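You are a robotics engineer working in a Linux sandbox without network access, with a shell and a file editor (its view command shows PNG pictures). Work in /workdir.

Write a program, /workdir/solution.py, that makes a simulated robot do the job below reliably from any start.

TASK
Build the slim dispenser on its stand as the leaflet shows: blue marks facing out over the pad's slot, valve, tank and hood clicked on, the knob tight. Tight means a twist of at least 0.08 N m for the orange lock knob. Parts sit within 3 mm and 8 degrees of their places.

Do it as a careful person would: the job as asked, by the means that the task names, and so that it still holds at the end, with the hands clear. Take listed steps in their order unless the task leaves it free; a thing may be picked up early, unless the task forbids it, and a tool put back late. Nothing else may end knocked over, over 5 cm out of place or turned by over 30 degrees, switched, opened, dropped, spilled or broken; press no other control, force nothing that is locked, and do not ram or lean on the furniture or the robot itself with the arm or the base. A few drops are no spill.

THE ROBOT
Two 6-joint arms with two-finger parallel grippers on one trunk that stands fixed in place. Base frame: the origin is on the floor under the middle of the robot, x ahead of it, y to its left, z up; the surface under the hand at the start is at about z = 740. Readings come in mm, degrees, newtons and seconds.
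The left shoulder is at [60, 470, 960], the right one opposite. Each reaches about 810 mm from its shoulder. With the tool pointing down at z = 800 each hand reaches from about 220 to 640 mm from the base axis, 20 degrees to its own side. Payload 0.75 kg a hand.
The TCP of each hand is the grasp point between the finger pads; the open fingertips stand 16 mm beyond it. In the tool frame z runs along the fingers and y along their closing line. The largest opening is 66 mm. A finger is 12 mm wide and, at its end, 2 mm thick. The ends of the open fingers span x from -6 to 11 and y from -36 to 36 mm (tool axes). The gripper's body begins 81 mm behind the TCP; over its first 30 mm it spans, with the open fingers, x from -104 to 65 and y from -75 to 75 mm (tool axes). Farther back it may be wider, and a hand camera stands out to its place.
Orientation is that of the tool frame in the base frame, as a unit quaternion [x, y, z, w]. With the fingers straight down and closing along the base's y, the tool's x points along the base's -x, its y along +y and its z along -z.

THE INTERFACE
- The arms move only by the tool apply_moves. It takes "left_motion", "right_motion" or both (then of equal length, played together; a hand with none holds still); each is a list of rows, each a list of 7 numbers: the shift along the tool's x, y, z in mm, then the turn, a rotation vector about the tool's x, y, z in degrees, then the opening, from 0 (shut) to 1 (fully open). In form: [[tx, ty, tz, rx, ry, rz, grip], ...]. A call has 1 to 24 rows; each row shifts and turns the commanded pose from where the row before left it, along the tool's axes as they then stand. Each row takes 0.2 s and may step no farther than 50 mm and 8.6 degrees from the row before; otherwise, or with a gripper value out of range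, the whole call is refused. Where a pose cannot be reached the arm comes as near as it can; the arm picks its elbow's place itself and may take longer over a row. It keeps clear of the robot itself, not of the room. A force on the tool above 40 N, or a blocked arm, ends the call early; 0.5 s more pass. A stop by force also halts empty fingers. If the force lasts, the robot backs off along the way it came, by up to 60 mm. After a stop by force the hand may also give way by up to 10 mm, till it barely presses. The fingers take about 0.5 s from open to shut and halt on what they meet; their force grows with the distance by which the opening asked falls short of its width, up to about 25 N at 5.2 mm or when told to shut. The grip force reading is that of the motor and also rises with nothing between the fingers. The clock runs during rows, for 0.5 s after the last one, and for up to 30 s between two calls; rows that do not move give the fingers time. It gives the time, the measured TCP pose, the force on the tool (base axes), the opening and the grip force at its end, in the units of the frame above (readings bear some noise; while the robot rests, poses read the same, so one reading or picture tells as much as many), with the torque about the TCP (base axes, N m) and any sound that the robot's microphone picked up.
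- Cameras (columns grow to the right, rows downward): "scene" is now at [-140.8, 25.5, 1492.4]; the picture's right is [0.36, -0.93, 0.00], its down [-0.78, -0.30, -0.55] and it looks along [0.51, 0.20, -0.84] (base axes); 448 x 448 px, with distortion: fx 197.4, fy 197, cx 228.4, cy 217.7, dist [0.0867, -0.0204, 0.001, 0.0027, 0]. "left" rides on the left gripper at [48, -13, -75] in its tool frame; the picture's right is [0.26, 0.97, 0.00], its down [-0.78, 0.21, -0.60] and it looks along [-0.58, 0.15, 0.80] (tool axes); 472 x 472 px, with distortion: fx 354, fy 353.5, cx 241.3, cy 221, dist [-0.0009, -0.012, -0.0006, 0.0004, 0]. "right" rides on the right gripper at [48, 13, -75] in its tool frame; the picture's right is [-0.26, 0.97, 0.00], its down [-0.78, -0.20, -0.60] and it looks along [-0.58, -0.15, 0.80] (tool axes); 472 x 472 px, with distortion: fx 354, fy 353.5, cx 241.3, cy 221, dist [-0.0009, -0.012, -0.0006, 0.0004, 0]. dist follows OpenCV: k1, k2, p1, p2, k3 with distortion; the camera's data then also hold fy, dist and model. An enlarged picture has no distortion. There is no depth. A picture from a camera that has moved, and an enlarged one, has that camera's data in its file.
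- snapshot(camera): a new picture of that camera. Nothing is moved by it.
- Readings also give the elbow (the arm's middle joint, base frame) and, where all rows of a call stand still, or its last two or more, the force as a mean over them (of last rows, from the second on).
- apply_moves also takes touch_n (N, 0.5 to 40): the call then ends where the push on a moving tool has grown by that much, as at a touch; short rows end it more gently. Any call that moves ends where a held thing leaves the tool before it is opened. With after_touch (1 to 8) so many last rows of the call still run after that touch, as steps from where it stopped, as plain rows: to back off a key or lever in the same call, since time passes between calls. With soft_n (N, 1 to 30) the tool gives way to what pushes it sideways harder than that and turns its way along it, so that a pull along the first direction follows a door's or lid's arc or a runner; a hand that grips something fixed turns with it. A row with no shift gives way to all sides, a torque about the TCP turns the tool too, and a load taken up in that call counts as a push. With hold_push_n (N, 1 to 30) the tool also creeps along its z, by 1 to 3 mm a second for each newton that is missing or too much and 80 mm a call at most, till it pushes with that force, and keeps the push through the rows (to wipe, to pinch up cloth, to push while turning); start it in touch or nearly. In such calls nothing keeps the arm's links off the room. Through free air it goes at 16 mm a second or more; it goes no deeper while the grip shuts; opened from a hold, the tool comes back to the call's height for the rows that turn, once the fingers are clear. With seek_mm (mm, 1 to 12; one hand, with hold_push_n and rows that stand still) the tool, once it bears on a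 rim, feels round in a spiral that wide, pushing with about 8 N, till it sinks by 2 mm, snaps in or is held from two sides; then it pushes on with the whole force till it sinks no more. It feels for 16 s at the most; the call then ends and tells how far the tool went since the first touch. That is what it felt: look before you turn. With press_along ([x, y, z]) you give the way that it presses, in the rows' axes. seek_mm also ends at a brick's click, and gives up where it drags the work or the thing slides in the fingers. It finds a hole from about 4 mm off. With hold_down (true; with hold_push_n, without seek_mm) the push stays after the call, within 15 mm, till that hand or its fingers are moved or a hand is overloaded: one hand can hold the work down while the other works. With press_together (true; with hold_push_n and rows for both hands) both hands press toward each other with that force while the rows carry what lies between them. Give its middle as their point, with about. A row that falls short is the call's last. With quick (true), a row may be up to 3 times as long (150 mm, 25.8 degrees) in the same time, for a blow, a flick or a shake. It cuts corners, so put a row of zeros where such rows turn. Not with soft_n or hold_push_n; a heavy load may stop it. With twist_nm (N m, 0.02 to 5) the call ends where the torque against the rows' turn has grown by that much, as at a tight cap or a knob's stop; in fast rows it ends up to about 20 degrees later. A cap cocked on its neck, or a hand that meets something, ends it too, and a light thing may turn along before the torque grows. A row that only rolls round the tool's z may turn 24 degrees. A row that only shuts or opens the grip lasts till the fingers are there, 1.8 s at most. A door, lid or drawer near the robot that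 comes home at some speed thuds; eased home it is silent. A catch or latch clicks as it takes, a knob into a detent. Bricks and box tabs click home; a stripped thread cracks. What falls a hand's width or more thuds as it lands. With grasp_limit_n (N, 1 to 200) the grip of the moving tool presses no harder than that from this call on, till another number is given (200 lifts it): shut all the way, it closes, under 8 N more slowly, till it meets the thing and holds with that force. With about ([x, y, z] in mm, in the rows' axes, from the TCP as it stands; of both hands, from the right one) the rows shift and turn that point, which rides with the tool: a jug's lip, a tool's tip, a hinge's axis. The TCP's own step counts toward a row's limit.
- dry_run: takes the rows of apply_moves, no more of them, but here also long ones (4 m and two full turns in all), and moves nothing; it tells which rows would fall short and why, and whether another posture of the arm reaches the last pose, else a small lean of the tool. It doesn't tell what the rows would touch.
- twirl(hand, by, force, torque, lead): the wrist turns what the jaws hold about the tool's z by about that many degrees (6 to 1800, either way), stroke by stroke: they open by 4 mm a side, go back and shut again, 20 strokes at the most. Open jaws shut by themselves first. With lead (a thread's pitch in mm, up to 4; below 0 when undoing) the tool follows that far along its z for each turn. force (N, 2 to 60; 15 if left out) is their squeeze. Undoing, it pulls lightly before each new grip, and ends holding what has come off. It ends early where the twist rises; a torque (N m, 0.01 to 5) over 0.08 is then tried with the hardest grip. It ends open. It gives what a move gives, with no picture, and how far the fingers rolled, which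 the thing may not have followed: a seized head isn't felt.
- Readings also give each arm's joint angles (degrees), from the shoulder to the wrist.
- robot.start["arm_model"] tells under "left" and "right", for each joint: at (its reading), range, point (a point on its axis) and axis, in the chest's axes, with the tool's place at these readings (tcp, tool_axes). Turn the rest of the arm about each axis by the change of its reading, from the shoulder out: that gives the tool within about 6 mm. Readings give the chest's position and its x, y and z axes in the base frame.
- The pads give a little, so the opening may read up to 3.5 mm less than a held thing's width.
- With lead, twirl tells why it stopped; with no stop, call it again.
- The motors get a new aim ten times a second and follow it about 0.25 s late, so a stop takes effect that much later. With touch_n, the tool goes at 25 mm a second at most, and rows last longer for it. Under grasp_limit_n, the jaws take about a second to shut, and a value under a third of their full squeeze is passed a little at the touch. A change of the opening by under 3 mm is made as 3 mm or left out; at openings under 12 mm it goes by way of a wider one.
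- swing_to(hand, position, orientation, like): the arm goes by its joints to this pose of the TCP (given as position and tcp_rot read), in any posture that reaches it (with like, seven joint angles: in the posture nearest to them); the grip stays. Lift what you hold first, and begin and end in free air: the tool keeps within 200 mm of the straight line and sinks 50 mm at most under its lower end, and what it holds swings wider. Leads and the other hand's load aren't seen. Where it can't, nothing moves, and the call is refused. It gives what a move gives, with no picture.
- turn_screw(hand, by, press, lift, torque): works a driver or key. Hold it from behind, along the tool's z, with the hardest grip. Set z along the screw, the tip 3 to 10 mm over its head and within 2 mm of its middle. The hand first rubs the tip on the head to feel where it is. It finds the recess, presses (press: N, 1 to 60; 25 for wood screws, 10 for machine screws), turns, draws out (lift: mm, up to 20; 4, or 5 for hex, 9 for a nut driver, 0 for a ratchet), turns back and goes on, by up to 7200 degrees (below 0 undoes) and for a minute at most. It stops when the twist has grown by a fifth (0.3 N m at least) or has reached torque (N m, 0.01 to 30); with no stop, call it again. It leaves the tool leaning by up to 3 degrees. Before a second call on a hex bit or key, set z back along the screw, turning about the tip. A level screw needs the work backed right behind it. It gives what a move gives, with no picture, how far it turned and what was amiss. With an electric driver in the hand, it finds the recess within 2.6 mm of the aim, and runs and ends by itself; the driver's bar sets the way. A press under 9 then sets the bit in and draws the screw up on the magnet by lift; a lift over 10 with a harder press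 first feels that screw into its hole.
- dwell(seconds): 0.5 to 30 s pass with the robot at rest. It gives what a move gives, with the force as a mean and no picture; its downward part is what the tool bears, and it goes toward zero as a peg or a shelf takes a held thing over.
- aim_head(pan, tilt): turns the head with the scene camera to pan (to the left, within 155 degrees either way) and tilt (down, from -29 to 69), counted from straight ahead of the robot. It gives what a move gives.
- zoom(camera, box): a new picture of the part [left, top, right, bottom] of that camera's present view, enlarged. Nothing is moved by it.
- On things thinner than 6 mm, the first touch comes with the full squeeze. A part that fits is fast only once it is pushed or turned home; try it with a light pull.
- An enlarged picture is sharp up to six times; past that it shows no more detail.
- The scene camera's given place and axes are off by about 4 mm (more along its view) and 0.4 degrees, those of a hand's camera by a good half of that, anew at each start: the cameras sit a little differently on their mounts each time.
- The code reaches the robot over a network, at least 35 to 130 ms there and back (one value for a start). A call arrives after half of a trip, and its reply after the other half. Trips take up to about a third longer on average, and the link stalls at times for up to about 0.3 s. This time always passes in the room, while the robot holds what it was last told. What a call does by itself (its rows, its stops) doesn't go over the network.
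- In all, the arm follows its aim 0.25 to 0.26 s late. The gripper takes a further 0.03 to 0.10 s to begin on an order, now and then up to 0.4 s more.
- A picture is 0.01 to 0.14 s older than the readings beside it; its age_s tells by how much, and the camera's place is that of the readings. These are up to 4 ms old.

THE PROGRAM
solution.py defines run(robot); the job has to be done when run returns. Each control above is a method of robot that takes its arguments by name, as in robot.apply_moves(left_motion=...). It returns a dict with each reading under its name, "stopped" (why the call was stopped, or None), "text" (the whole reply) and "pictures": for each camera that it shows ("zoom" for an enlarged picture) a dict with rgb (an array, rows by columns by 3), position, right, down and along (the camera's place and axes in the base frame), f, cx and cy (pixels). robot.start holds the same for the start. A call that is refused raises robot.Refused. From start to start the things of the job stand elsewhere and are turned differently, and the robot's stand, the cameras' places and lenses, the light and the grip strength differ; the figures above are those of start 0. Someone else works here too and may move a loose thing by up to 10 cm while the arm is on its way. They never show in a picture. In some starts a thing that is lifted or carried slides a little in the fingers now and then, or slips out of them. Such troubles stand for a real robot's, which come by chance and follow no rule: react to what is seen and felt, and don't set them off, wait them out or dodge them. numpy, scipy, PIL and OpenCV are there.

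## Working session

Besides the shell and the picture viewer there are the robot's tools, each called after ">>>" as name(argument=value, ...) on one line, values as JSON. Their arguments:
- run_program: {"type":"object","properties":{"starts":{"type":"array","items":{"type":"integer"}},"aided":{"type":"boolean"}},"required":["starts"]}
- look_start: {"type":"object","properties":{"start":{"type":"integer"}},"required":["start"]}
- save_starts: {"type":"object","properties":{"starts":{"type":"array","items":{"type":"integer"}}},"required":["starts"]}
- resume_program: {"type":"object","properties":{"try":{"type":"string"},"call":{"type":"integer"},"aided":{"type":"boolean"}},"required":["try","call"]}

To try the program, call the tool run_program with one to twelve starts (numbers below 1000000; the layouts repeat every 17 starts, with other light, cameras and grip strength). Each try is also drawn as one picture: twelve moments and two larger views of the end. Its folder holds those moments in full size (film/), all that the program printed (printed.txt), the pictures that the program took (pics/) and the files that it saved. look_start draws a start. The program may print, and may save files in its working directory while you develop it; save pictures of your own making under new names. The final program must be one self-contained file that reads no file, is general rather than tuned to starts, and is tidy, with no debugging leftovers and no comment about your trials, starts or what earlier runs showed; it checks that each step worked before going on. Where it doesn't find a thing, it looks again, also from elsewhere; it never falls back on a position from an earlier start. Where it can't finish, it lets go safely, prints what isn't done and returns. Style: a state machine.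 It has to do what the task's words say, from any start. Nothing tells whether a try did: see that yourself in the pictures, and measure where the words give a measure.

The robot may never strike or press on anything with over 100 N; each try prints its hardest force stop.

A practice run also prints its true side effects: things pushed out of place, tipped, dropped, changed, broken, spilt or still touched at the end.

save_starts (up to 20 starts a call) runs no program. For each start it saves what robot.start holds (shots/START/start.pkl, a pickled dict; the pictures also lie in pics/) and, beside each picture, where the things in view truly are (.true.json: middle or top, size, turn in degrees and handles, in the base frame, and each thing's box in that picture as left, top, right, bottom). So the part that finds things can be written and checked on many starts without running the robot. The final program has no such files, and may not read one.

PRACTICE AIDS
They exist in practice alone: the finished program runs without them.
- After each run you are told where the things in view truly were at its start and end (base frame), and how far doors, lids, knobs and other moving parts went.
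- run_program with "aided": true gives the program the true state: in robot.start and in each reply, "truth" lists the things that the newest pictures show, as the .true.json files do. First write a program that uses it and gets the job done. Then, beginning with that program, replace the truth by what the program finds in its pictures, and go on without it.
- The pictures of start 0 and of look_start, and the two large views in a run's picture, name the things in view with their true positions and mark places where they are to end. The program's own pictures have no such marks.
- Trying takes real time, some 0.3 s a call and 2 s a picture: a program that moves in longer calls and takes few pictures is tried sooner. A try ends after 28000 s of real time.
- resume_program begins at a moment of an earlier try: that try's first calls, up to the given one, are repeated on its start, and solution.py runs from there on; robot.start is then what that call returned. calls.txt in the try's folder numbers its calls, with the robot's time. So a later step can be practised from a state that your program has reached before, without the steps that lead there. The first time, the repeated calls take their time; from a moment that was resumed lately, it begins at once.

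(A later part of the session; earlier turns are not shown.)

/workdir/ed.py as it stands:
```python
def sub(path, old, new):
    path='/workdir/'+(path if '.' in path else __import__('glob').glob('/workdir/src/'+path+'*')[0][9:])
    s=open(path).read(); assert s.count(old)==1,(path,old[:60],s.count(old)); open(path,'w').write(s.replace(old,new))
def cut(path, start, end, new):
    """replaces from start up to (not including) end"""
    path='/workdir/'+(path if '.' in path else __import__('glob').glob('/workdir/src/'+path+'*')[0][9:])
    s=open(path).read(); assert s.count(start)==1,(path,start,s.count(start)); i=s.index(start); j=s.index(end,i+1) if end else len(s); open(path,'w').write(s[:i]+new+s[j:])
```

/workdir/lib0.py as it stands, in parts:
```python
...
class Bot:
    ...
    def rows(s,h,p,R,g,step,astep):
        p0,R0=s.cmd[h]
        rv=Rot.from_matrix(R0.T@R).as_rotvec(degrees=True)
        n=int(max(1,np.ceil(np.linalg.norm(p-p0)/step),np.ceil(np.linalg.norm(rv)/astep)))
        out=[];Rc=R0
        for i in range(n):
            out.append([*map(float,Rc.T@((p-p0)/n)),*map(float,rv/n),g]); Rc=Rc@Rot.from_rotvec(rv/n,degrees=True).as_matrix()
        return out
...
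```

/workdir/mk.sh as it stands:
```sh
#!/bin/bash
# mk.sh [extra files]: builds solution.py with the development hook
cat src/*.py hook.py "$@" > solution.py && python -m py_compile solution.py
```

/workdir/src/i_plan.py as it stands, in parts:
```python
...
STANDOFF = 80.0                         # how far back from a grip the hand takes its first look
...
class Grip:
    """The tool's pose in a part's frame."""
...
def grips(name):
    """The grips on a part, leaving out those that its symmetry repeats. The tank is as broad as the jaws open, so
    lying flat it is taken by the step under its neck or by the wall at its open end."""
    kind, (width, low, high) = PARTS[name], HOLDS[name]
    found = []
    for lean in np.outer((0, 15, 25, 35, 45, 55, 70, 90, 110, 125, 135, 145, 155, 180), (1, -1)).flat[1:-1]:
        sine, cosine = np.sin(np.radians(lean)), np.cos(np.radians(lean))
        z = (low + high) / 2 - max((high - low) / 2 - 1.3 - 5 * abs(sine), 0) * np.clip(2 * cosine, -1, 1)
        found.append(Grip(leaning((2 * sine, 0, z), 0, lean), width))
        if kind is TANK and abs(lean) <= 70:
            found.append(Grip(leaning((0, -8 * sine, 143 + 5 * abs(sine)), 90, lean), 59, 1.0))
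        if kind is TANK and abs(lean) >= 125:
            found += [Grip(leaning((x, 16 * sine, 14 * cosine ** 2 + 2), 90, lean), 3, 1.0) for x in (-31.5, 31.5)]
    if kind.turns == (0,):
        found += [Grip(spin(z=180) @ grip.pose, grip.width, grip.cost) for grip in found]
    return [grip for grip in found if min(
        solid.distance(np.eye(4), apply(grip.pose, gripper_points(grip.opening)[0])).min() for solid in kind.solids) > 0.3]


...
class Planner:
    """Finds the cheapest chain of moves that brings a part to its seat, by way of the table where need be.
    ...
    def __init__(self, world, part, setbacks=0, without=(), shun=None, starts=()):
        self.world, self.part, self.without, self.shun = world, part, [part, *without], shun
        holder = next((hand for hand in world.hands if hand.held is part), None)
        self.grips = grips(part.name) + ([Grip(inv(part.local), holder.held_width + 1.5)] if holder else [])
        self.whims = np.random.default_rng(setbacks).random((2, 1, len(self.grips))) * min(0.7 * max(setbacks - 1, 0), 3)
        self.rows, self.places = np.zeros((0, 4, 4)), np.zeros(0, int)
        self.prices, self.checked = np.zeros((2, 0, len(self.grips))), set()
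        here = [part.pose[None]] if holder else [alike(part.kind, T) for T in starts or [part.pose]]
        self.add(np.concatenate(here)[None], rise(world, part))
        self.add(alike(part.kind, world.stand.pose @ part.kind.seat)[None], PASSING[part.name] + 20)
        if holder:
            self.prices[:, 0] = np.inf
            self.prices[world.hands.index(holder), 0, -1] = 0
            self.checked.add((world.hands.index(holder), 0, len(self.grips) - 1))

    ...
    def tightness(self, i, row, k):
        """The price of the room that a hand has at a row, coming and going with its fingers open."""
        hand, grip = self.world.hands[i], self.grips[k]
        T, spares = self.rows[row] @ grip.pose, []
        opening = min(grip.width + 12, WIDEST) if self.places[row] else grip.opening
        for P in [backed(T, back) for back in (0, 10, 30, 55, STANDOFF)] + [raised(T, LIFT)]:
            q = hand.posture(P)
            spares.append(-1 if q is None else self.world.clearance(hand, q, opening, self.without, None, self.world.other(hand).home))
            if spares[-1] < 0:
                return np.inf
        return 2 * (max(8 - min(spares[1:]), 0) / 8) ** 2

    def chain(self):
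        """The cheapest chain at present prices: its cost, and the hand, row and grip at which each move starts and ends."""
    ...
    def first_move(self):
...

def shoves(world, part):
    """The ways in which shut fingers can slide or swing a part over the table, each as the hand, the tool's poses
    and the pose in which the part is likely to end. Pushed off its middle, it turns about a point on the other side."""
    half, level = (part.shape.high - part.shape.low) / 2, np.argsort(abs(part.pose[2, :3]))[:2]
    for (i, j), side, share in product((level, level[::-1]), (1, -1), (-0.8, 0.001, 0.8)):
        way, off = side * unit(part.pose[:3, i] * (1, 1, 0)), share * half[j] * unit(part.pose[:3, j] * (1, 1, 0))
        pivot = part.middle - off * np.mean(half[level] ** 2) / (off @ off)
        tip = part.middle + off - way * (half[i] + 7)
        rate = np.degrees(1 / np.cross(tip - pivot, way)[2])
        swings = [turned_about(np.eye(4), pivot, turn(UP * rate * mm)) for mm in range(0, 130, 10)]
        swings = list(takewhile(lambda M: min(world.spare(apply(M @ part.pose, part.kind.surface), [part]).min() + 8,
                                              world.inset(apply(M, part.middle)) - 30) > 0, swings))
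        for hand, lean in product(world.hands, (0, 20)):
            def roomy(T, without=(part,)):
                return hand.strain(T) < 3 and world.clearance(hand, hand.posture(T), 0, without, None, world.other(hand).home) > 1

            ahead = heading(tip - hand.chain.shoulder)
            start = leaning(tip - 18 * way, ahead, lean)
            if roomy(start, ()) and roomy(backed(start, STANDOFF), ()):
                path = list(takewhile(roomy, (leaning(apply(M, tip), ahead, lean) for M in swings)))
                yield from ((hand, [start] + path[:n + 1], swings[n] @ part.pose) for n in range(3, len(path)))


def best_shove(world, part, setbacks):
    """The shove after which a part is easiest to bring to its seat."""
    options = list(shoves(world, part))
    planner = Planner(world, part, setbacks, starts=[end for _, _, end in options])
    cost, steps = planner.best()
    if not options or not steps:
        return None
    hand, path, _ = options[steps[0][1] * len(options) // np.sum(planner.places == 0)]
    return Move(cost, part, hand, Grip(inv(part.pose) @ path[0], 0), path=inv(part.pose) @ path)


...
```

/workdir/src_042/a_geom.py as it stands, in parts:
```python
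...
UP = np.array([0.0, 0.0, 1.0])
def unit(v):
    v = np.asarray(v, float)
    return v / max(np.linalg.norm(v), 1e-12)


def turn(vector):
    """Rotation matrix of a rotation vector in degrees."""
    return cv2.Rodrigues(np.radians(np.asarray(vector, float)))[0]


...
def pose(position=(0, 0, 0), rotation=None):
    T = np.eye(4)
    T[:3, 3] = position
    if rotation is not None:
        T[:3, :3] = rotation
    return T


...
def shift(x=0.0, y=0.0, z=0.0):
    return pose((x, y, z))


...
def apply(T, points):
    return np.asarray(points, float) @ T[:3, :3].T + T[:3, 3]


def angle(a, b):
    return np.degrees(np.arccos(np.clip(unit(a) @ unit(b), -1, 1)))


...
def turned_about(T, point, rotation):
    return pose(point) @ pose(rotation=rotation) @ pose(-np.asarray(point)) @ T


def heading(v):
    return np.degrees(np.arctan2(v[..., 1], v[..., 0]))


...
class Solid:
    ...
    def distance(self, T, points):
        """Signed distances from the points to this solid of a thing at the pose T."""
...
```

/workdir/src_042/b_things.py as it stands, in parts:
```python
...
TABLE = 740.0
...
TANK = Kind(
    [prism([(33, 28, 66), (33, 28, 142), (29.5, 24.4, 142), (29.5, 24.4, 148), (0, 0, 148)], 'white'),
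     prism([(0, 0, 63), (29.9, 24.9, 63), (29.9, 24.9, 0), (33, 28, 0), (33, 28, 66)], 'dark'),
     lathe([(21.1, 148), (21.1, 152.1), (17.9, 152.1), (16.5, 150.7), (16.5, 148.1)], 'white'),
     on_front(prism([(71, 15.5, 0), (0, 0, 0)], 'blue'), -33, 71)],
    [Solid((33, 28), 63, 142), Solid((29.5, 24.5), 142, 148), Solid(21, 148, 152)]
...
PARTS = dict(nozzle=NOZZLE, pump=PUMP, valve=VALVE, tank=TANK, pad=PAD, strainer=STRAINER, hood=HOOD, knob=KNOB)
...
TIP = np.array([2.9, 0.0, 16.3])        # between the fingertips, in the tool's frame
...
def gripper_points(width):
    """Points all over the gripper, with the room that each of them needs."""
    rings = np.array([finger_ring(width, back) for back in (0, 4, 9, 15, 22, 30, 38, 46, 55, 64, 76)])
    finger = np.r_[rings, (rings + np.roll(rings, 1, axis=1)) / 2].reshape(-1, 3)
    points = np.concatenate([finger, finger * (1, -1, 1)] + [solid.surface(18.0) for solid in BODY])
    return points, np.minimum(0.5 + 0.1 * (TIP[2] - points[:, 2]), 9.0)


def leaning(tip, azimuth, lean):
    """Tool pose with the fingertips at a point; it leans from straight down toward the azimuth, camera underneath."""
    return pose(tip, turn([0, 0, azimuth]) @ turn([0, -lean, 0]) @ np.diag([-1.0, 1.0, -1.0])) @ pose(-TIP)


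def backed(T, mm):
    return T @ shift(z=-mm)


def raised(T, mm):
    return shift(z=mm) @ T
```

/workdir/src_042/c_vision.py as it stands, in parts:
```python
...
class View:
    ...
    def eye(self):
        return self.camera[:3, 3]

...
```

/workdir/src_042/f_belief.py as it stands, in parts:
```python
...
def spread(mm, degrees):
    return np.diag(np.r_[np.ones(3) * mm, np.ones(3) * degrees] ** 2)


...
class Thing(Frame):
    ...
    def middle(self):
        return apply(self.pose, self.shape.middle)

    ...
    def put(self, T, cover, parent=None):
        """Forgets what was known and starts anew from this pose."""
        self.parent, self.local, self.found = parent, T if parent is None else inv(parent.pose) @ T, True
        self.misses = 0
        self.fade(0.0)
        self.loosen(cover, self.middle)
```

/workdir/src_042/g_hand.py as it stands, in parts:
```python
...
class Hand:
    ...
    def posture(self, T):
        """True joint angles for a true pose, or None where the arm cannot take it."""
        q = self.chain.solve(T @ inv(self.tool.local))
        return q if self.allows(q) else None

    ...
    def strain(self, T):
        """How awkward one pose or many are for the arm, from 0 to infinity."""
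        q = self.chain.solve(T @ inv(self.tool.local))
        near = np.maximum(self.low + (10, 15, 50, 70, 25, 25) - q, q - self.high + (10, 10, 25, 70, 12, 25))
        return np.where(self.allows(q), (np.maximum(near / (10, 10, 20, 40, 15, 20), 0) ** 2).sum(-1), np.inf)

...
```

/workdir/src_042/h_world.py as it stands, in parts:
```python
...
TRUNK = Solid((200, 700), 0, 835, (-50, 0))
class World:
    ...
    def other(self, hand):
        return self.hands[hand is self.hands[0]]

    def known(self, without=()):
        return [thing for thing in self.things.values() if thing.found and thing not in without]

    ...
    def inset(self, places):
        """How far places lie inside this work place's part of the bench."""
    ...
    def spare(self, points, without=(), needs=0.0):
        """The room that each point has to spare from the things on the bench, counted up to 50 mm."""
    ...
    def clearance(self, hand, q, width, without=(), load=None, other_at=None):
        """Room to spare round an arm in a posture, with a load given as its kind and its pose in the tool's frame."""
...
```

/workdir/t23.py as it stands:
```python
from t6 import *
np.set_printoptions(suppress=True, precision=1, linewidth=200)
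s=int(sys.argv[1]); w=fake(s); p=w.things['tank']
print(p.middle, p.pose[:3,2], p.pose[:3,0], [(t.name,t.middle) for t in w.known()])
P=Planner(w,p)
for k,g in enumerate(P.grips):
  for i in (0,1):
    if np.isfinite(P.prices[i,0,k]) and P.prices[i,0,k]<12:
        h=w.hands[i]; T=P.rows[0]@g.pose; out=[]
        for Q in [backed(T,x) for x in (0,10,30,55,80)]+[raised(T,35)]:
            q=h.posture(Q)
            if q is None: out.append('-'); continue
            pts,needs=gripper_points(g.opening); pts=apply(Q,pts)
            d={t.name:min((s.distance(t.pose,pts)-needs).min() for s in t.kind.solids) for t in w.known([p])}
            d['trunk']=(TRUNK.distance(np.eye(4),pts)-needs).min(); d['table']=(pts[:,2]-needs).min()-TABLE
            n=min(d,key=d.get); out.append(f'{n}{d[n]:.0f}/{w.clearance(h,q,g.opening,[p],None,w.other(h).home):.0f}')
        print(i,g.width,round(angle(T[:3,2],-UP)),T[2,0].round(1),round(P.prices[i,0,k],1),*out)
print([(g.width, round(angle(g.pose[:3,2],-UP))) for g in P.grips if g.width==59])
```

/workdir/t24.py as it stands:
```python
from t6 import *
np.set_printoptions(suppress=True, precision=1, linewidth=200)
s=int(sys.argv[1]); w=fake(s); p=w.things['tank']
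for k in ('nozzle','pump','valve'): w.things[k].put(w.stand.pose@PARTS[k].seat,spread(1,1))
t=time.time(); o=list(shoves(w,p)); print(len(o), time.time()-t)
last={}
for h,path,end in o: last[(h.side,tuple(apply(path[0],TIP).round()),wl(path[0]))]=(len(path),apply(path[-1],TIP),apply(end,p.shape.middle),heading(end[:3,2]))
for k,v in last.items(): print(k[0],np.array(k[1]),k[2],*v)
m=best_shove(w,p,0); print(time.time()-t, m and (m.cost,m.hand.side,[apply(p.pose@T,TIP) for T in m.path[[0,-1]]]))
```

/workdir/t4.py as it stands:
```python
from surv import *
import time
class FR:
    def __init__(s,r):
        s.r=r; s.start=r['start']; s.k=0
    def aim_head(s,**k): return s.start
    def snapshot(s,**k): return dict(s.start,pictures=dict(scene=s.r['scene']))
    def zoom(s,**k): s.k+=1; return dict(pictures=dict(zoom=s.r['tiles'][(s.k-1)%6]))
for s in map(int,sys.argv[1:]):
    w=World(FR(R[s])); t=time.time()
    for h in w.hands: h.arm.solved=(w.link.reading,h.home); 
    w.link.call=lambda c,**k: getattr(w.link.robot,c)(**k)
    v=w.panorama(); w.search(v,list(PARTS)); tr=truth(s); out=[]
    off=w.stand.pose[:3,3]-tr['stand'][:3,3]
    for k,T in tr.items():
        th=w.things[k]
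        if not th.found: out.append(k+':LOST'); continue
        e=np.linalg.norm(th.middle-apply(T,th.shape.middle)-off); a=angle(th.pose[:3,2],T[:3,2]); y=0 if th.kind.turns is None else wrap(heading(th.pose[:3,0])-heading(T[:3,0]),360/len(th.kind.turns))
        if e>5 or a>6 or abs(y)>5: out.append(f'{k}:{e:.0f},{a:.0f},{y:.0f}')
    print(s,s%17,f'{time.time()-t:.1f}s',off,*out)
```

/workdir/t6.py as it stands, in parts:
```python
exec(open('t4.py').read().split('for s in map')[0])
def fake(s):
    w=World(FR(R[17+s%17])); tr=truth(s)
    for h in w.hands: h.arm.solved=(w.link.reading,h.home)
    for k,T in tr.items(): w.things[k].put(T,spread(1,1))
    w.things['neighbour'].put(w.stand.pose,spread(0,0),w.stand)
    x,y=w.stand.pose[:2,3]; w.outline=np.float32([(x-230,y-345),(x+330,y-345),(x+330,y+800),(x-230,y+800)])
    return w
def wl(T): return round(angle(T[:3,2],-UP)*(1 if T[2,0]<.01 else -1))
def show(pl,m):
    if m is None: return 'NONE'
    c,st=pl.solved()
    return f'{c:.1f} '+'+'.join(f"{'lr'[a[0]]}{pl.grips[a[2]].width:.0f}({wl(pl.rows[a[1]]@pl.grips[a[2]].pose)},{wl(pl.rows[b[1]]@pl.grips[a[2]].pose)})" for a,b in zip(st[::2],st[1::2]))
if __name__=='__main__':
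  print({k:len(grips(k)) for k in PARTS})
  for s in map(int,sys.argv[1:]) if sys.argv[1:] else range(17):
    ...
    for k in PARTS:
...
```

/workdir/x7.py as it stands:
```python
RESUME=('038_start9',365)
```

```bash
cd /workdir && cat > e1.py <<'E'
from ed import *
cut('i','def shoves(world, part):','def best_shove','''def shoves(world, part):
    """The ways in which shut fingers at a long side can slide or swing a part over the table, each as the hand, the
    tool's poses and the part's likely pose at the end. Pushed off its middle, it turns about a point beyond that."""
    half = (part.shape.high - part.shape.low) / 2
    short, long = sorted(np.argsort(abs(part.pose[2, :3]))[:2], key=half.__getitem__)

    def free(swing):
        points = apply(swing @ part.pose, part.kind.surface)
        return min(world.spare(points, [part]).min(), world.inset(points).min()) > -8

    for side, share in product((1, -1), (-0.8, 0.001, 0.8)):
        way, off = side * unit(part.pose[:3, short] * (1, 1, 0)), share * half[long] * unit(part.pose[:3, long] * (1, 1, 0))
        pivot = part.middle - off * np.mean(half[[short, long]] ** 2) / (off @ off)
        tip = part.middle + off - way * (half[short] + 7)
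        rate = np.degrees(1 / np.cross(tip - pivot, way)[2])
        swings = list(takewhile(free, (turned_about(np.eye(4), pivot, turn(UP * rate * mm)) for mm in range(0, 130, 10))))
        for hand, lean in product(world.hands, (0, 20)):
            def roomy(T, without=(part,)):
                return hand.strain(T) < 3 and world.clearance(hand, hand.posture(T), 0, without, None, world.other(hand).home) > 1

            ahead = heading(tip - hand.chain.shoulder)
            start = leaning(tip - 18 * way, ahead, lean)
            if roomy(start, ()) and roomy(backed(start, STANDOFF), ()):
                path = list(takewhile(roomy, (leaning(apply(M, tip), ahead, lean) for M in swings)))
                yield from ((hand, [start] + path[:n + 1], swings[n] @ part.pose) for n in range(3, len(path)))


''')
E
python e1.py; cat >> t24.py <<'E'
for h,path,end in o:
    T0=p.pose; p.put(end,spread(1,1)); pl=Planner(w,p); mm=pl.first_move(); print(h.side,apply(path[0],TIP),len(path),p.middle,round(heading(end[:3,2])),show(pl,mm)); p.put(T0,spread(1,1))
E
python t24.py 8
```

```text
32 0.2741873264312744
left [307. 132. 768.] 20 8 [286.9  56.7 768. ] [276.4  18.1 768. ] -15.076063594762264
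left [218.  36. 768.] 0 10 [245.3 132.9 768. ] [313.4 107.1 768. ] -54.06490931288047
right [218.  36. 768.] 0 5 [224.8  84.6 768. ] [297.5  89.3 768. ] -29.649340992330185
right [218.  36. 768.] 20 10 [245.3 132.9 768. ] [313.4 107.1 768. ] -54.06490931288047
left [277.  20. 768.] 0 9 [299.8 104.9 768. ] [310.1 143.6 768. ] -14.911259139444033
right [277.  20. 768.] 0 5 [289.5  66.3 768. ] [299.8 105.  768. ] -14.961968202618873
right [277.  20. 768.] 20 9 [299.8 104.9 768. ] [310.1 143.6 768. ] -14.911259139444033
left [336.   4. 768.] 0 6 [357.6  60.  768. ] [293.7  95.1 768. ] 4.53245465644023
right [336.   4. 768.] 20 6 [357.6  60.  768. ] [293.7  95.1 768. ] 4.53245465644023
3.5663201808929443 (np.float64(8.136884437542978), 'left', [array([335.7,   4.2, 768. ]), array([354.5,  49.9, 768. ])])
left [307.1 132.  768. ] 5 [284.2  47.  768. ] -15 NONE
left [307.1 132.  768. ] 6 [281.6  37.4 768. ] -15 NONE
left [307.1 132.  768. ] 7 [279.   27.7 768. ] -15 NONE
left [307.1 132.  768. ] 8 [276.4  18.1 768. ] -15 NONE
left [218.2  35.7 768. ] 5 [297.5  89.3 768. ] -30 NONE
left [218.2  35.7 768. ] 6 [300.   93.4 768. ] -35 NONE
left [218.2  35.7 768. ] 7 [302.9  97.2 768. ] -39 NONE
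left [218.2  35.7 768. ] 8 [306.1 100.8 768. ] -44 NONE
left [218.2  35.7 768. ] 9 [309.6 104.1 768. ] -49 NONE
left [218.2  35.7 768. ] 10 [313.4 107.1 768. ] -54 NONE
right [218.2  35.7 768. ] 5 [297.5  89.3 768. ] -30 NONE
right [218.2  35.7 768. ] 5 [297.5  89.3 768. ] -30 NONE
right [218.2  35.7 768. ] 6 [300.   93.4 768. ] -35 NONE
right [218.2  35.7 768. ] 7 [302.9  97.2 768. ] -39 NONE
right [218.2  35.7 768. ] 8 [306.1 100.8 768. ] -44 NONE
right [218.2  35.7 768. ] 9 [309.6 104.1 768. ] -49 NONE
right [218.2  35.7 768. ] 10 [313.4 107.1 768. ] -54 NONE
left [277.1  19.9 768. ] 5 [299.8 105.  768. ] -15 NONE
left [277.1  19.9 768. ] 6 [302.3 114.6 768. ] -15 9.1 l59(-20,70)+l56(25,25)
left [277.1  19.9 768. ] 7 [304.9 124.3 768. ] -15 NONE
left [277.1  19.9 768. ] 8 [307.5 134.  768. ] -15 NONE
left [277.1  19.9 768. ] 9 [310.1 143.6 768. ] -15 NONE
right [277.1  19.9 768. ] 5 [299.8 105.  768. ] -15 NONE
right [277.1  19.9 768. ] 5 [299.8 105.  768. ] -15 NONE
right [277.1  19.9 768. ] 6 [302.3 114.6 768. ] -15 9.1 l59(-20,70)+l56(25,25)
right [277.1  19.9 768. ] 7 [304.9 124.3 768. ] -15 NONE
right [277.1  19.9 768. ] 8 [307.5 134.  768. ] -15 NONE
right [277.1  19.9 768. ] 9 [310.1 143.6 768. ] -15 NONE
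left [335.7   4.2 768. ] 5 [293.9  90.3 768. ] 0 8.1 l59(-20,70)+l56(25,25)
left [335.7   4.2 768. ] 6 [293.7  95.1 768. ] 5 NONE
right [335.7   4.2 768. ] 5 [293.9  90.3 768. ] 0 8.1 l59(-20,70)+l56(25,25)
right [335.7   4.2 768. ] 6 [293.7  95.1 768. ] 5 NONE
```

```bash
cd /workdir && sed -i 's/pl=Planner(w,p); mm=/pl=Planner(w,p,without=[w.things[k] for k in ("strainer","hood","knob")]); mm=/' t24.py && sed -i 's/^for h,path,end in o:$/for h,path,end in [x for x in o if x[0].side=="left"]:/' t24.py && python t24.py 8 | tail -22
```

```text
right [277.  20. 768.] 0 5 [289.5  66.3 768. ] [299.8 105.  768. ] -14.961968202618873
right [277.  20. 768.] 20 9 [299.8 104.9 768. ] [310.1 143.6 768. ] -14.911259139444033
left [336.   4. 768.] 0 6 [357.6  60.  768. ] [293.7  95.1 768. ] 4.53245465644023
right [336.   4. 768.] 20 6 [357.6  60.  768. ] [293.7  95.1 768. ] 4.53245465644023
3.9921467304229736 (np.float64(8.136884437542978), 'left', [array([335.7,   4.2, 768. ]), array([354.5,  49.9, 768. ])])
left [307.1 132.  768. ] 5 [284.2  47.  768. ] -15 NONE
left [307.1 132.  768. ] 6 [281.6  37.4 768. ] -15 NONE
left [307.1 132.  768. ] 7 [279.   27.7 768. ] -15 NONE
left [307.1 132.  768. ] 8 [276.4  18.1 768. ] -15 NONE
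left [218.2  35.7 768. ] 5 [297.5  89.3 768. ] -30 NONE
left [218.2  35.7 768. ] 6 [300.   93.4 768. ] -35 NONE
left [218.2  35.7 768. ] 7 [302.9  97.2 768. ] -39 NONE
left [218.2  35.7 768. ] 8 [306.1 100.8 768. ] -44 NONE
left [218.2  35.7 768. ] 9 [309.6 104.1 768. ] -49 NONE
left [218.2  35.7 768. ] 10 [313.4 107.1 768. ] -54 NONE
left [277.1  19.9 768. ] 5 [299.8 105.  768. ] -15 NONE
left [277.1  19.9 768. ] 6 [302.3 114.6 768. ] -15 9.1 l59(-20,70)+l56(25,25)
left [277.1  19.9 768. ] 7 [304.9 124.3 768. ] -15 NONE
left [277.1  19.9 768. ] 8 [307.5 134.  768. ] -15 NONE
left [277.1  19.9 768. ] 9 [310.1 143.6 768. ] -15 NONE
left [335.7   4.2 768. ] 5 [293.9  90.3 768. ] 0 8.1 l59(-20,70)+l56(25,25)
left [335.7   4.2 768. ] 6 [293.7  95.1 768. ] 5 NONE
```

```bash
cd /workdir && cat > t25.py <<'E'
from t6 import *
np.set_printoptions(suppress=True, precision=1, linewidth=200)
w=fake(8); p=w.things['tank']
for k in ('nozzle','pump','valve'): w.things[k].put(w.stand.pose@PARTS[k].seat,spread(1,1))
for k in ("strainer","hood","knob"): w.things[k].found=False
x,y,hd=map(float,sys.argv[1:4])
T=turned_about(p.pose,p.middle,turn(UP*(hd-heading(p.pose[:3,2])))); p.put(shift(x-p.middle[0],y-p.middle[1])@T,spread(1,1))
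P=Planner(w,p)
for k,g in enumerate(P.grips):
  for i in (0,1):
    if np.isfinite(P.prices[i,0,k]) and P.prices[i,0,k]<12:
        h=w.hands[i]; T=P.rows[0]@g.pose; out=[]
        for Q in [backed(T,x) for x in (0,10,30,55,80)]+[raised(T,35)]:
            q=h.posture(Q)
            if q is None: out.append('-'); continue
            pts,needs=gripper_points(g.opening); pts=apply(Q,pts)
            d={t.name:min((s.distance(t.pose,pts)-needs).min() for s in t.kind.solids) for t in w.known([p])}
            d['trunk']=(TRUNK.distance(np.eye(4),pts)-needs).min(); d['table']=(pts[:,2]-needs).min()-TABLE
            n=min(d,key=d.get); out.append(f'{n}{d[n]:.0f}/{w.clearance(h,q,g.opening,[p],None,w.other(h).home):.0f}')
        print(i,g.width,round(angle(T[:3,2],-UP)),T[2,0].round(1),round(P.prices[i,0,k],1),*out)
print(show(P,P.first_move()))
E
python t25.py 313 107 -54;  python t25.py 310 143 -15
```

```text
1 59 45 0.7 2.6 pad-13/-13 pad-15/-15 pad-8/-8 pad11/11 pad35/36 pad-13/-13
1 59 35 0.6 2.3 pad-13/-13 pad-11/-11 pad4/4 pad28/29 pump43/43 valve12/12
1 59 20 0.3 3.3 stand-5/-5 stand-3/-2 valve11/11 valve23/23 valve35/36 valve13/13
1 59 55 -0.8 2.3 pad-14/-14 pad-16/-16 pad-14/-14 pad-8/-8 pad11/11 pad-5/-5
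1 59 45 -0.7 1.8 pad-12/-12 pad-10/-10 pad-5/-5 pad13/13 pad32/32 pad10/10
1 59 35 -0.6 1.9 stand-5/-5 stand-1/-1 stand14/14 pump29/29 pump43/43 valve13/13
1 59 20 -0.3 3.2 stand-6/-6 stand-3/-3 valve11/11 valve22/22 valve35/35 valve12/12
0 3 45 0.7 7.9 trunk-43/-43 trunk-42/-42 trunk-42/-42 trunk-44/-44 trunk-38/-37 trunk-30/-30
NONE
0 59 20 0.3 1.9 stand-7/-7 stand-7/-7 valve-1/-1 valve3/3 valve11/11 valve5/5
0 3 35 -0.6 1.7 trunk-28/-28 trunk-26/-26 trunk-30/-29 trunk-10/-9 trunk11/11 trunk-13/-13
0 3 35 -0.6 1.3 trunk-37/-37 trunk-35/-35 trunk-30/-30 trunk-10/-9 trunk5/5 trunk-20/-20
0 3 45 -0.7 2.2 trunk-42/-42 trunk-41/-40 trunk-40/-40 trunk-32/-32 trunk-14/-14 trunk-24/-24
0 3 45 -0.7 1.3 trunk-50/-50 trunk-47/-47 trunk-50/-50 trunk-32/-32 trunk-14/-14 trunk-31/-31
0 3 55 -0.8 2.5 trunk-63/-63 trunk-60/-60 trunk-62/-62 trunk-56/-56 trunk-41/-41 trunk-41/-41
0 59 20 -0.3 1.8 stand-7/-7 stand-7/-7 valve1/1 valve5/5 valve11/11 valve10/10
0 3 35 0.6 1.8 trunk-69/-69 trunk-63/-63 trunk-46/-46 trunk-26/-26 trunk-5/-5 trunk-36/-36
0 3 35 0.6 2.2 trunk-58/-58 trunk-59/-59 trunk-46/-46 trunk-26/-26 trunk-5/-5 trunk-36/-36
0 3 45 0.7 2.0 trunk-79/-79 trunk-76/-76 trunk-73/-73 trunk-55/-55 trunk-38/-38 trunk-59/-59
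0 3 45 0.7 2.0 trunk-72/-72 trunk-69/-69 trunk-72/-72 trunk-55/-55 trunk-38/-38 trunk-52/-52
NONE
```

```bash
cd /workdir && cat > e1.py <<'E'
from ed import *
sub('i','''    if kind.turns == (0,):
        found +=''','''    if kind is TANK:
        found += [Grip(leaning((0, 9 * np.sign(lean), 147.8), 90, lean), 59, 2.0) for lean in (70, -70, 79, -79)]
    if kind.turns == (0,):
        found +=''')
E
python e1.py; python t23.py 8 | grep -v '^. 3 '; python t24.py 8 | tail -18
```

```text
[292.  76. 768.] [ 1.  -0.3  0. ] [-0.3 -1.   0. ] [('stand', array([425.,  90., 766.])), ('rack', array([ 325. , -100. ,  757.2])), ('holder', array([435. , -55. , 750.3])), ('leaflet', array([606.5, 103.2, 874.5])), ('nozzle', array([ 282., -152.,  760.])), ('pump', array([ 325., -100.,  784.])), ('valve', array([ 325. , -150. ,  775.5])), ('tank', array([292.,  76., 768.])), ('pad', array([434.9, -55. , 775.5])), ('strainer', array([302. , 195. , 758.5])), ('hood', array([461., 192., 757.])), ('knob', array([400., 227., 747.])), ('neighbour', array([526.2, 740. , 872.2]))]
0 59 20 0.3 6.4 stand-6/-6 stand-7/-7 stand9/9 stand34/34 stand59/50 stand16/16
0 59 20 0.3 7.0 stand-7/-7 stand-7/-7 stand-5/-5 stand18/18 stand43/43 stand-0/-0
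0 59 11 0.2 3.3 stand-8/-8 stand-8/-8 stand-5/-5 stand20/20 stand44/44 stand1/1
0 59 20 -0.3 4.6 stand-7/-7 stand-7/-6 stand9/10 stand34/34 stand59/50 stand16/16
0 59 20 -0.3 5.4 stand-7/-7 stand-8/-8 stand-5/-5 stand18/18 stand43/43 stand-0/-0
0 59 11 -0.2 2.5 stand-7/-7 stand-6/-5 stand-5/-5 stand20/20 stand44/44 stand1/1
[(59, 0), (59, 15), (59, 15), (59, 25), (59, 25), (59, 35), (59, 35), (59, 45), (59, 45), (59, 55), (59, 55), (59, 70), (59, 70), (59, 70), (59, 70), (59, 79), (59, 79), (59, 0), (59, 15), (59, 15), (59, 25), (59, 25), (59, 35), (59, 35), (59, 45), (59, 45), (59, 55), (59, 55), (59, 70), (59, 70), (59, 70), (59, 70), (59, 79), (59, 79)]
4.9171178340911865 (np.float64(8.136884437542978), 'left', [array([335.7,   4.2, 768. ]), array([354.5,  49.9, 768. ])])
left [307.1 132.  768. ] 5 [284.2  47.  768. ] -15 NONE
left [307.1 132.  768. ] 6 [281.6  37.4 768. ] -15 NONE
left [307.1 132.  768. ] 7 [279.   27.7 768. ] -15 NONE
left [307.1 132.  768. ] 8 [276.4  18.1 768. ] -15 NONE
left [218.2  35.7 768. ] 5 [297.5  89.3 768. ] -30 NONE
left [218.2  35.7 768. ] 6 [300.   93.4 768. ] -35 NONE
left [218.2  35.7 768. ] 7 [302.9  97.2 768. ] -39 NONE
left [218.2  35.7 768. ] 8 [306.1 100.8 768. ] -44 NONE
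left [218.2  35.7 768. ] 9 [309.6 104.1 768. ] -49 NONE
left [218.2  35.7 768. ] 10 [313.4 107.1 768. ] -54 NONE
left [277.1  19.9 768. ] 5 [299.8 105.  768. ] -15 NONE
left [277.1  19.9 768. ] 6 [302.3 114.6 768. ] -15 9.1 l59(-20,70)+l56(25,25)
left [277.1  19.9 768. ] 7 [304.9 124.3 768. ] -15 NONE
left [277.1  19.9 768. ] 8 [307.5 134.  768. ] -15 NONE
left [277.1  19.9 768. ] 9 [310.1 143.6 768. ] -15 NONE
left [335.7   4.2 768. ] 5 [293.9  90.3 768. ] 0 8.1 l59(-20,70)+l56(25,25)
left [335.7   4.2 768. ] 6 [293.7  95.1 768. ] 5 NONE
```

```bash
cd /workdir && for a in "297 89 -30" "276 18 -15" "284 47 -15" "313 107 -54" "294 95 5"; do echo $a; python t25.py $a | grep -v '^. 3 '; done
```

```text
297 89 -30
0 59 11 0.2 3.8 pump-14/-14 pump-16/-16 valve-10/-10 valve0/0 valve12/12 valve-8/-8
0 59 11 -0.2 3.8 pump-15/-15 pump-13/-13 valve-8/-8 valve2/2 valve13/13 valve-2/-2
NONE
276 18 -15
1 59 20 0.3 5.2 rack-1/-1 rack9/9 rack28/27 valve41/42 valve54/50 valve33/33
1 59 20 0.3 6.2 rack-12/-12 rack-6/-6 rack11/11 valve34/34 valve46/46 rack18/18
0 59 11 0.2 9.1 rack-12/-12 rack-7/-7 rack13/13 valve37/37 valve50/50 rack19/19
1 59 11 0.2 4.3 rack-12/-12 rack-7/-7 rack13/13 valve37/37 valve50/50 rack19/19
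1 59 20 -0.3 4.4 rack-1/-1 rack9/9 rack28/28 valve42/43 valve55/50 rack34/34
1 59 20 -0.3 5.3 rack-12/-12 rack-6/-6 rack11/11 valve34/34 valve46/46 rack18/18
0 59 11 -0.2 6.8 rack-12/-12 rack-7/-7 rack13/13 rack38/38 valve51/50 rack19/19
1 59 11 -0.2 3.5 rack-12/-12 rack-7/-7 rack13/13 rack38/38 valve51/50 rack19/19
NONE
284 47 -15
0 59 11 0.2 4.7 stand-5/-5 stand-3/-3 valve2/2 valve13/13 valve27/27 valve6/6
0 59 11 -0.2 3.6 stand-6/-6 stand-2/-2 valve2/2 valve16/16 valve29/29 valve7/7
1 59 11 -0.2 10.2 stand-6/-5 stand-2/-2 valve2/2 valve16/16 valve29/29 valve7/7
NONE
313 107 -54
1 59 45 0.7 2.6 pad-13/-13 pad-15/-15 pad-8/-8 pad11/11 pad35/36 pad-13/-13
1 59 35 0.6 2.3 pad-13/-13 pad-11/-11 pad4/4 pad28/29 pump43/43 valve12/12
1 59 20 0.3 3.3 stand-5/-5 stand-3/-2 valve11/11 valve23/23 valve35/36 valve13/13
1 59 20 0.3 4.3 stand-5/-5 stand-3/-3 stand3/3 valve16/16 valve29/29 stand2/1
0 59 11 0.2 4.2 stand-7/-7 stand-5/-5 stand-1/-1 valve14/14 valve26/26 stand2/1
1 59 11 0.2 6.5 stand-7/-7 stand-5/-5 stand-1/-1 valve14/14 valve26/26 stand2/1
1 59 55 -0.8 2.3 pad-14/-14 pad-16/-16 pad-14/-14 pad-8/-8 pad11/11 pad-5/-5
1 59 45 -0.7 1.8 pad-12/-12 pad-10/-10 pad-5/-5 pad13/13 pad32/32 pad10/10
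1 59 35 -0.6 1.9 stand-5/-5 stand-1/-1 stand14/14 pump29/29 pump43/43 valve13/13
1 59 20 -0.3 3.2 stand-6/-6 stand-3/-3 valve11/11 valve22/22 valve35/35 valve12/12
1 59 20 -0.3 4.1 stand-7/-7 stand-4/-4 valve3/3 valve15/15 valve28/28 stand2/2
1 59 11 -0.2 6.4 stand-9/-9 stand-7/-7 stand-1/-1 valve14/14 valve26/26 stand2/2
NONE
294 95 5
0 59 35 0.6 4.5 valve-7/-7 stand-2/-2 pump3/3 pump3/3 valve6/5 valve6/6
0 59 20 0.3 1.5 stand-2/-2 stand-2/-2 pump7/6 valve11/11 valve17/17 valve12/12
0 59 20 0.3 2.5 valve-7/-7 stand-3/-3 stand-2/-2 pump5/5 valve9/9 stand-0/-0
0 59 11 0.2 2.7 stand-4/-4 stand-2/-2 stand-2/-2 valve13/13 valve20/20 stand1/1
0 59 35 -0.6 3.4 valve-13/-13 valve-4/-4 pump3/2 pump3/3 valve6/5 valve7/7
0 59 20 -0.3 1.1 valve-4/-4 stand-2/-2 stand9/10 valve13/13 valve18/18 stand16/16
0 59 20 -0.3 2.1 valve-9/-9 valve-11/-11 stand-2/-2 valve8/8 valve11/11 stand-0/-0
0 59 11 -0.2 2.1 valve-12/-12 valve-6/-6 stand-2/-2 valve17/17 valve22/22 stand1/1
NONE
```

```bash
cd /workdir && cat > e1.py <<'E'
from ed import *
cut('i','def shoves(world, part):','        rate = np','''def shoves(world, part):
    """The ways in which shut fingers can slide or swing a part over the table, each as the hand, the tool's poses
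    and the part's likely pose at the end. Pushed off its middle, it turns about a point on the other side of that."""
    half, level = (part.shape.high - part.shape.low) / 2, np.argsort(abs(part.pose[2, :3]))[:2]

    def free(swing):
        points = apply(swing @ part.pose, part.kind.surface)
        return world.spare(points, [part]).min() > -8 and world.inset(points).min() > -0.3 * part.shape.radius

    for (i, j), side, share in product((level, level[::-1]), (1, -1), (-0.7, 0.001, 0.7)):
        way, off = side * unit(part.pose[:3, i] * (1, 1, 0)), share * half[j] * unit(part.pose[:3, j] * (1, 1, 0))
        pivot = part.middle - off * np.mean(half[level] ** 2) / (off @ off)
        tip = part.middle + off - way * (half[i] + 7)
''')
sub('i','''        self.world, self.part, self.without, self.shun = world, part, [part, *without], shun
''','''        self.world, self.part, self.without, self.shun = world, part, [part, *without], shun
        self.ample = 20 if starts else 8
''')
sub('i',"return 2 * (max(8 - min(spares[1:]), 0) / 8) ** 2","return 2 * (max(self.ample - min(spares[1:]), 0) / 8) ** 2")
E
python e1.py; sed -i 's/pl=Planner(w,p,without=.*); mm=/pl=Planner(w,p); mm=/; s/in \[x for x in o if x\[0\].side=="left"\]:/in [x for x in o if x[0].side=="left" and apply(x[1][0],TIP)[0]>350]:/' t24.py; python t24.py 8
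```

```text
53 0.45790600776672363
left [307. 132. 768.] 20 8 [286.9  56.7 768. ] [276.4  18.1 768. ] -15.076063594762264
left [358. 118. 768.] 20 14 [301.7  -8.7 768. ] [248.1  30.8 768. ] -73.36573775160556
left [226.  34. 768.] 0 9 [246.9 122.  768. ] [312.  108.1 768. ] -49.046680355103256
right [226.  34. 768.] 0 5 [232.2  82.7 768. ] [298.2  91.2 768. ] -29.591434437901395
right [226.  34. 768.] 20 9 [246.9 122.  768. ] [312.  108.1 768. ] -49.046680355103256
left [277.  20. 768.] 0 9 [299.8 104.9 768. ] [310.1 143.6 768. ] -14.911259139444033
right [277.  20. 768.] 0 5 [289.5  66.3 768. ] [299.8 105.  768. ] -14.961968202618873
right [277.  20. 768.] 20 9 [299.8 104.9 768. ] [310.1 143.6 768. ] -14.911259139444033
left [328.   6. 768.] 0 6 [350.2  62.  768. ] [294.   97.7 768. ] 4.455245917201857
right [328.   6. 768.] 20 11 [352.2 114.3 768. ] [286.2 123.8 768. ] 28.774303313704184
left [384.  28. 768.] 0 8 [299.9  31.3 768. ] [245.2  97.8 768. ] -35.010374701733255
right [384.  28. 768.] 20 8 [299.9  31.3 768. ] [245.2  97.8 768. ] -35.010374701733255
1.249405860900879 (np.float64(4.617846763953217), 'left', [array([358.4, 118.3, 768. ]), array([331.4,  21.1, 768. ])])
left [358.4 118.3 768. ] 5 [285.8  60.8 768. ] -30 7.7 r59(-20,70)
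left [358.4 118.3 768. ] 6 [282.9  56.2 768. ] -34 5.0 r59(-20,70)
left [358.4 118.3 768. ] 7 [279.6  51.8 768. ] -39 3.9 r59(-20,70)
left [358.4 118.3 768. ] 8 [275.9  47.7 768. ] -44 NONE
left [358.4 118.3 768. ] 9 [272.   43.9 768. ] -49 3.5 r59(-35,55)
left [358.4 118.3 768. ] 10 [267.7  40.5 768. ] -54 3.2 r59(-35,55)
left [358.4 118.3 768. ] 11 [263.1  37.5 768. ] -59 3.2 r59(-35,55)
left [358.4 118.3 768. ] 12 [258.3  34.9 768. ] -64 3.4 r59(-35,55)
left [358.4 118.3 768. ] 13 [253.3  32.6 768. ] -69 NONE
left [358.4 118.3 768. ] 14 [248.1  30.8 768. ] -73 NONE
left [383.6  27.5 768. ] 5 [267.6  84.9 768. ] -25 NONE
left [383.6  27.5 768. ] 6 [259.9  88.8 768. ] -28 11.0 l59(-20,70)+l56(25,25)
left [383.6  27.5 768. ] 7 [252.4  93.1 768. ] -32 7.8 r59(-20,70)
left [383.6  27.5 768. ] 8 [245.2  97.8 768. ] -35 6.1 r59(-20,70)
```

```bash
cd /workdir && ls runs/042_start8/ck | grep -v '^r' | tail -12 && cat st.sh sm.sh && echo "RESUME=('042_start8',205)" > x7.py && ./mk.sh x7.py; ls runs | tail -5
```

```text
0223_plan_tank.pkl
0223_recover_tank.pkl
0223_survey_tank.pkl
0229_plan_tank.pkl
0229_recover_tank.pkl
0229_survey_tank.pkl
0235_plan_tank.pkl
0235_recover_tank.pkl
0235_survey_tank.pkl
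0241_plan_tank.pkl
0241_recover_tank.pkl
0241_survey_tank.pkl
#!/bin/bash
# st.sh run: the sequence of states in one line
for r in runs/$1*; do echo -n "$r: "; grep "^\(APPROACH\|ALIGN\|SET_DOWN\|SETBACK\|SCOUT\|RECOVER\|Trace\)\|FLIPPED" $r/log.txt | sed 's/ cpu.*//; s/aside.*/aside/; s/APPROACH/A/; s/ALIGN [a-z]*/=>/; s/SET_DOWN [a-z]*/v/; s/left/L/; s/right/R/; s/ seat//' | cut -c1-70 | tr '\n' ';'; echo; done
#!/bin/bash
# sm.sh RUN from-pattern to-pattern: states, sounds and truth between two patterns
grep "^[A-Z]\|heard\|TRUE" runs/$1*/log.txt | sed 's/ cpu[0-9]*//; s/lag.*heard/heard/' | cut -c1-110 | awk "/$2/{f=1} f{print} f&&/$3/{exit}"
041_start5
042_start0
042_start10
042_start6
042_start8
```

```bash
cd /workdir && ls runs/042_start8/ck | grep -v '^r' | grep tank | head -8
```

```text
0178_survey_tank.pkl
0187_plan_tank.pkl
0187_recover_tank.pkl
0187_survey_tank.pkl
0193_plan_tank.pkl
0193_recover_tank.pkl
0193_survey_tank.pkl
0199_plan_tank.pkl
```

```bash
cd /workdir && echo "RESUME=('042_start8',178)" > x7.py && ./mk.sh x7.py; head -c 300 runs/042_start8/calls.txt; sed -n '176,180p' runs/042_start8/calls.txt | cut -c1-120
```

```text
1 1.0 s apply_moves
2 1.1 s zoom
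3 2.3 s apply_moves
4 2.4 s zoom
5 3.5 s apply_moves
6 3.6 s zoom
7 4.7 s apply_moves
8 4.8 s zoom
9 8.4 s apply_moves
10 11.7 s apply_moves
11 13.0 s aim_head
12 13.1 s snapshot
13 13.2 s zoom
14 13.3 s zoom
15 13.4 s zoom
16 13.5 s zoom
17 13.6 s zoom
18 13.7 s zoo176 209.5 s apply_moves
177 209.6 s zoom
178 210.2 s zoom
179 216.7 s apply_moves
180 217.5 s apply_moves
```

>>> resume_program(try="042_start8", call=178, aided=true)

```text
start 8: the program ran to its end; ended at 579 s after 217 calls; force stops 0; side effects: sd strainer on the floor; picture: runs/043_start8/film.png
truly, at the start (base frame, mm): white nozzle middle [282.0, -152.0, 760.0], turned -146.0 degrees; blue pump middle [325.0, -100.0, 784.0], turned -90.0 degrees; grey push pad middle [435.0, -55.0, 775.0], turned -90.0 degrees; yellow strainer middle [302.0, 195.0, 758.0], turned 159.0 degrees; red valve middle [325.0, -150.0, 776.0], turned -90.0 degrees; dispenser tank body middle [292.0, 76.0, 768.0], turned -15.0 degrees; tank hood middle [461.0, 192.0, 757.0], turned -180.0 degrees; orange lock knob middle [400.0, 227.0, 747.0], turned -161.0 degrees; dispenser leaflet middle [628.0, 104.0, 873.0], turned -88.0 degrees
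truly, at the end (base frame, mm): white nozzle middle [420.0, 89.0, 782.0], turned -70.0 degrees; blue pump middle [470.0, 65.0, 758.0], turned -41.0 degrees; grey push pad middle [409.0, -207.0, 747.0], turned -28.0 degrees; yellow strainer middle [464.0, -211.0, 18.0], turned 73.0 degrees; dispenser tank body middle [350.0, 215.0, 778.0], turned -101.0 degrees; tank hood middle [462.0, 192.0, 757.0], turned -180.0 degrees; orange lock knob middle [401.0, 235.0, 747.0], turned -163.0 degrees; blue cartridge middle [400.0, 570.0, 772.0], turned -90.0 degrees; chrome push cap middle [440.0, 740.0, 861.0], turned -90.0 degrees
truly, parts that move: light switch rocker turns from -7 (shut) to 7 (open) degrees: 7 at the start, 7 to 7 on the way, 7 at the end
Not fitted: tank, pad, strainer, hood, knob; the tank is nowhere to be seen.
snaps 2 pops 1 unheard 0 twists [] strokes 0 0
SETBACKS | shove:the left arm was stopped: left hand out of reach, approached | shove:the left arm was stopped: left hand out of reach, approached | approach:the tank is not where it was | shove:the left arm was stopped: left hand out of reach, approached | verify:the tank is not on its seat | carry:the tank slipped out | scout:the tank is nowhere to be seen
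```

```bash
cd /workdir && grep -n "^[A-Z]\|heard\|TRUE\|SLID" runs/043_start8/log.txt | cut -c1-150 | head -90
```

```text
1:RESUMED survey
2:SURVEY cpu0 #178
6:   TRUE  valve(421, 91, 832, 0) body(292, 76, 768, 90) hood(461, 192, 757, 0) knob(400, 227, 747, 0, -161)
12:PLAN cpu2 #187
13:APPROACH tank left 0 20 4.5 shove cpu7 #187
17:SHOVE cpu8 #190
23:SURVEY cpu8 #195
25:   TRUE  body(281, 49, 768, 90)
31:PLAN cpu10 #202
32:APPROACH tank left 0 0 4.4 shove cpu13 #202
36:SHOVE cpu13 #205
40:SETBACK the left arm was stopped: left hand out of reach, approached as far as the arm can: row 6 (row 6: the arm would meet the robot's body; shor
41:RECOVER cpu14 #208
44:SURVEY cpu14 #210
46:   TRUE  body(283, 50, 768, 90)
52:PLAN cpu16 #217
53:APPROACH tank left 0 0 5.1 shove cpu21 #217
57:SHOVE cpu21 #220
61:SETBACK the left arm was stopped: left hand out of reach, approached as far as the arm can: row 6 (row 6: the arm would meet the robot's body; shor
62:RECOVER cpu22 #223
65:SURVEY cpu22 #225
72:PLAN cpu23 #232
73:APPROACH tank left 0 0 5.1 shove cpu28 #232
77:SETBACK the tank is not where it was
78:RECOVER cpu28 #235
79:SURVEY cpu28 #235
86:PLAN cpu29 #242
87:APPROACH tank left 0 0 5.4 shove cpu34 #242
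91:SHOVE cpu34 #245
95:SETBACK the left arm was stopped: left hand out of reach, approached as far as the arm can: row 6 (row 6: the arm would meet the robot's body; shor
96:RECOVER cpu34 #248
99:SURVEY cpu34 #250
101:   TRUE  body(288, 52, 768, 90)
107:PLAN cpu36 #257
108:APPROACH tank left 0 0 6.2 shove cpu42 #257
112:SHOVE cpu42 #260
118:SURVEY cpu43 #265
120:   TRUE  body(280, 49, 768, 90)
126:PLAN cpu44 #272
127:APPROACH tank left 0 0 4.7 shove cpu47 #272
131:SHOVE cpu47 #275
137:SURVEY cpu47 #280
139:   TRUE  body(315, 67, 768, 90)
145:PLAN cpu49 #287
146:APPROACH tank right 59 20 5.8 seat cpu49 #287
151:GRASP cpu50 #290
161:LIFT cpu50 #299
163:   TRUE  body(312, 65, 795, 89)
165:CARRY cpu51 #301
168:   TRUE  body(415, 94, 946, 1)
170:   TRUE  body(416, 93, 945, 1)
172:   TRUE  body(416, 93, 944, 1)
177:ALIGN tank right 59.7 19 1.3 seat cpu53 #308
178:   TRUE  body(416, 93, 943, 1)
184:   TRUE  body(420, 92, 939, 1)
190:   TRUE  body(424, 92, 882, 0)
196:   TRUE  body(420, 91, 870, 0)
199:   TRUE  body(420, 91, 869, 0)
203:   TRUE  body(420, 92, 866, 0)
206:   TRUE  body(420, 92, 865, 0)
211:INSERT tank [ 0.5 12.   1.2] 1 0 cpu56 #324
219:   TRUE  body(420, 91, 853, 0)
225:CLICK tank [0.3 0.5 0.8] 1 0 cpu56 #334
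227:  t437 r4 at[402.8  80.1 925.3] lag[ -2.8 -13.5 -51.9  -5.2   1.2   0.2] F[-4.1 -3.4 20.8] w58.3    heard: snap
229:RELEASE tank [ 3.9 -2.1  1.9] 2 0 cpu56 #337
231:  t442 r6 at[406.6  24.5 939.9] lag[ 0.4 -5.4 13.6  0.6 -0.9  0.2] F[ 3.   3.7 -1.1] w66.0    heard: pop
232:VERIFY tank [ 3.9 -2.1  1.9] 2 1 cpu56 #339
233:   TRUE  valve(434, 47, 777, 162) body(434, -3, 828, 54)
236:   TRUE  valve(442, 47, 764, 99) body(446, -31, 790, 78)
239:   TRUE  valve(457, 50, 758, 90) body(459, -45, 785, 89)
242:SETBACK the tank is not on its seat
243:RECOVER cpu57 #342
244:SURVEY cpu57 #342
249:   TRUE  body(502, -41, 773, 90)
256:PLAN cpu66 #352
257:APPROACH tank right 56 45 8.1 aside[-140.   -20.     0.5] cpu67 #352
262:GRASP cpu68 #355
273:LIFT cpu69 #365
275:   TRUE  body(499, -41, 802, 90)
277:CARRY cpu69 #367
280:SETBACK the tank slipped out
281:RECOVER cpu72 #369
282:SURVEY cpu72 #369
283:  t500 r24 at[ 359.6 -428.1 1043.1] lag[-1.1 -2.7  5.7 -1.  -0.5 -1.1] F[2.1 1.  2.1] w0.0    heard: thud, thud
285:   TRUE  body(350, 215, 778, 90) hood(462, 192, 757, 0) knob(401, 235, 747, 0, -163)
293:SCOUT cpu76 #377
324:SETBACK the tank is nowhere to be seen
325:RECOVER cpu99 #395
326:SURVEY cpu99 #395
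```

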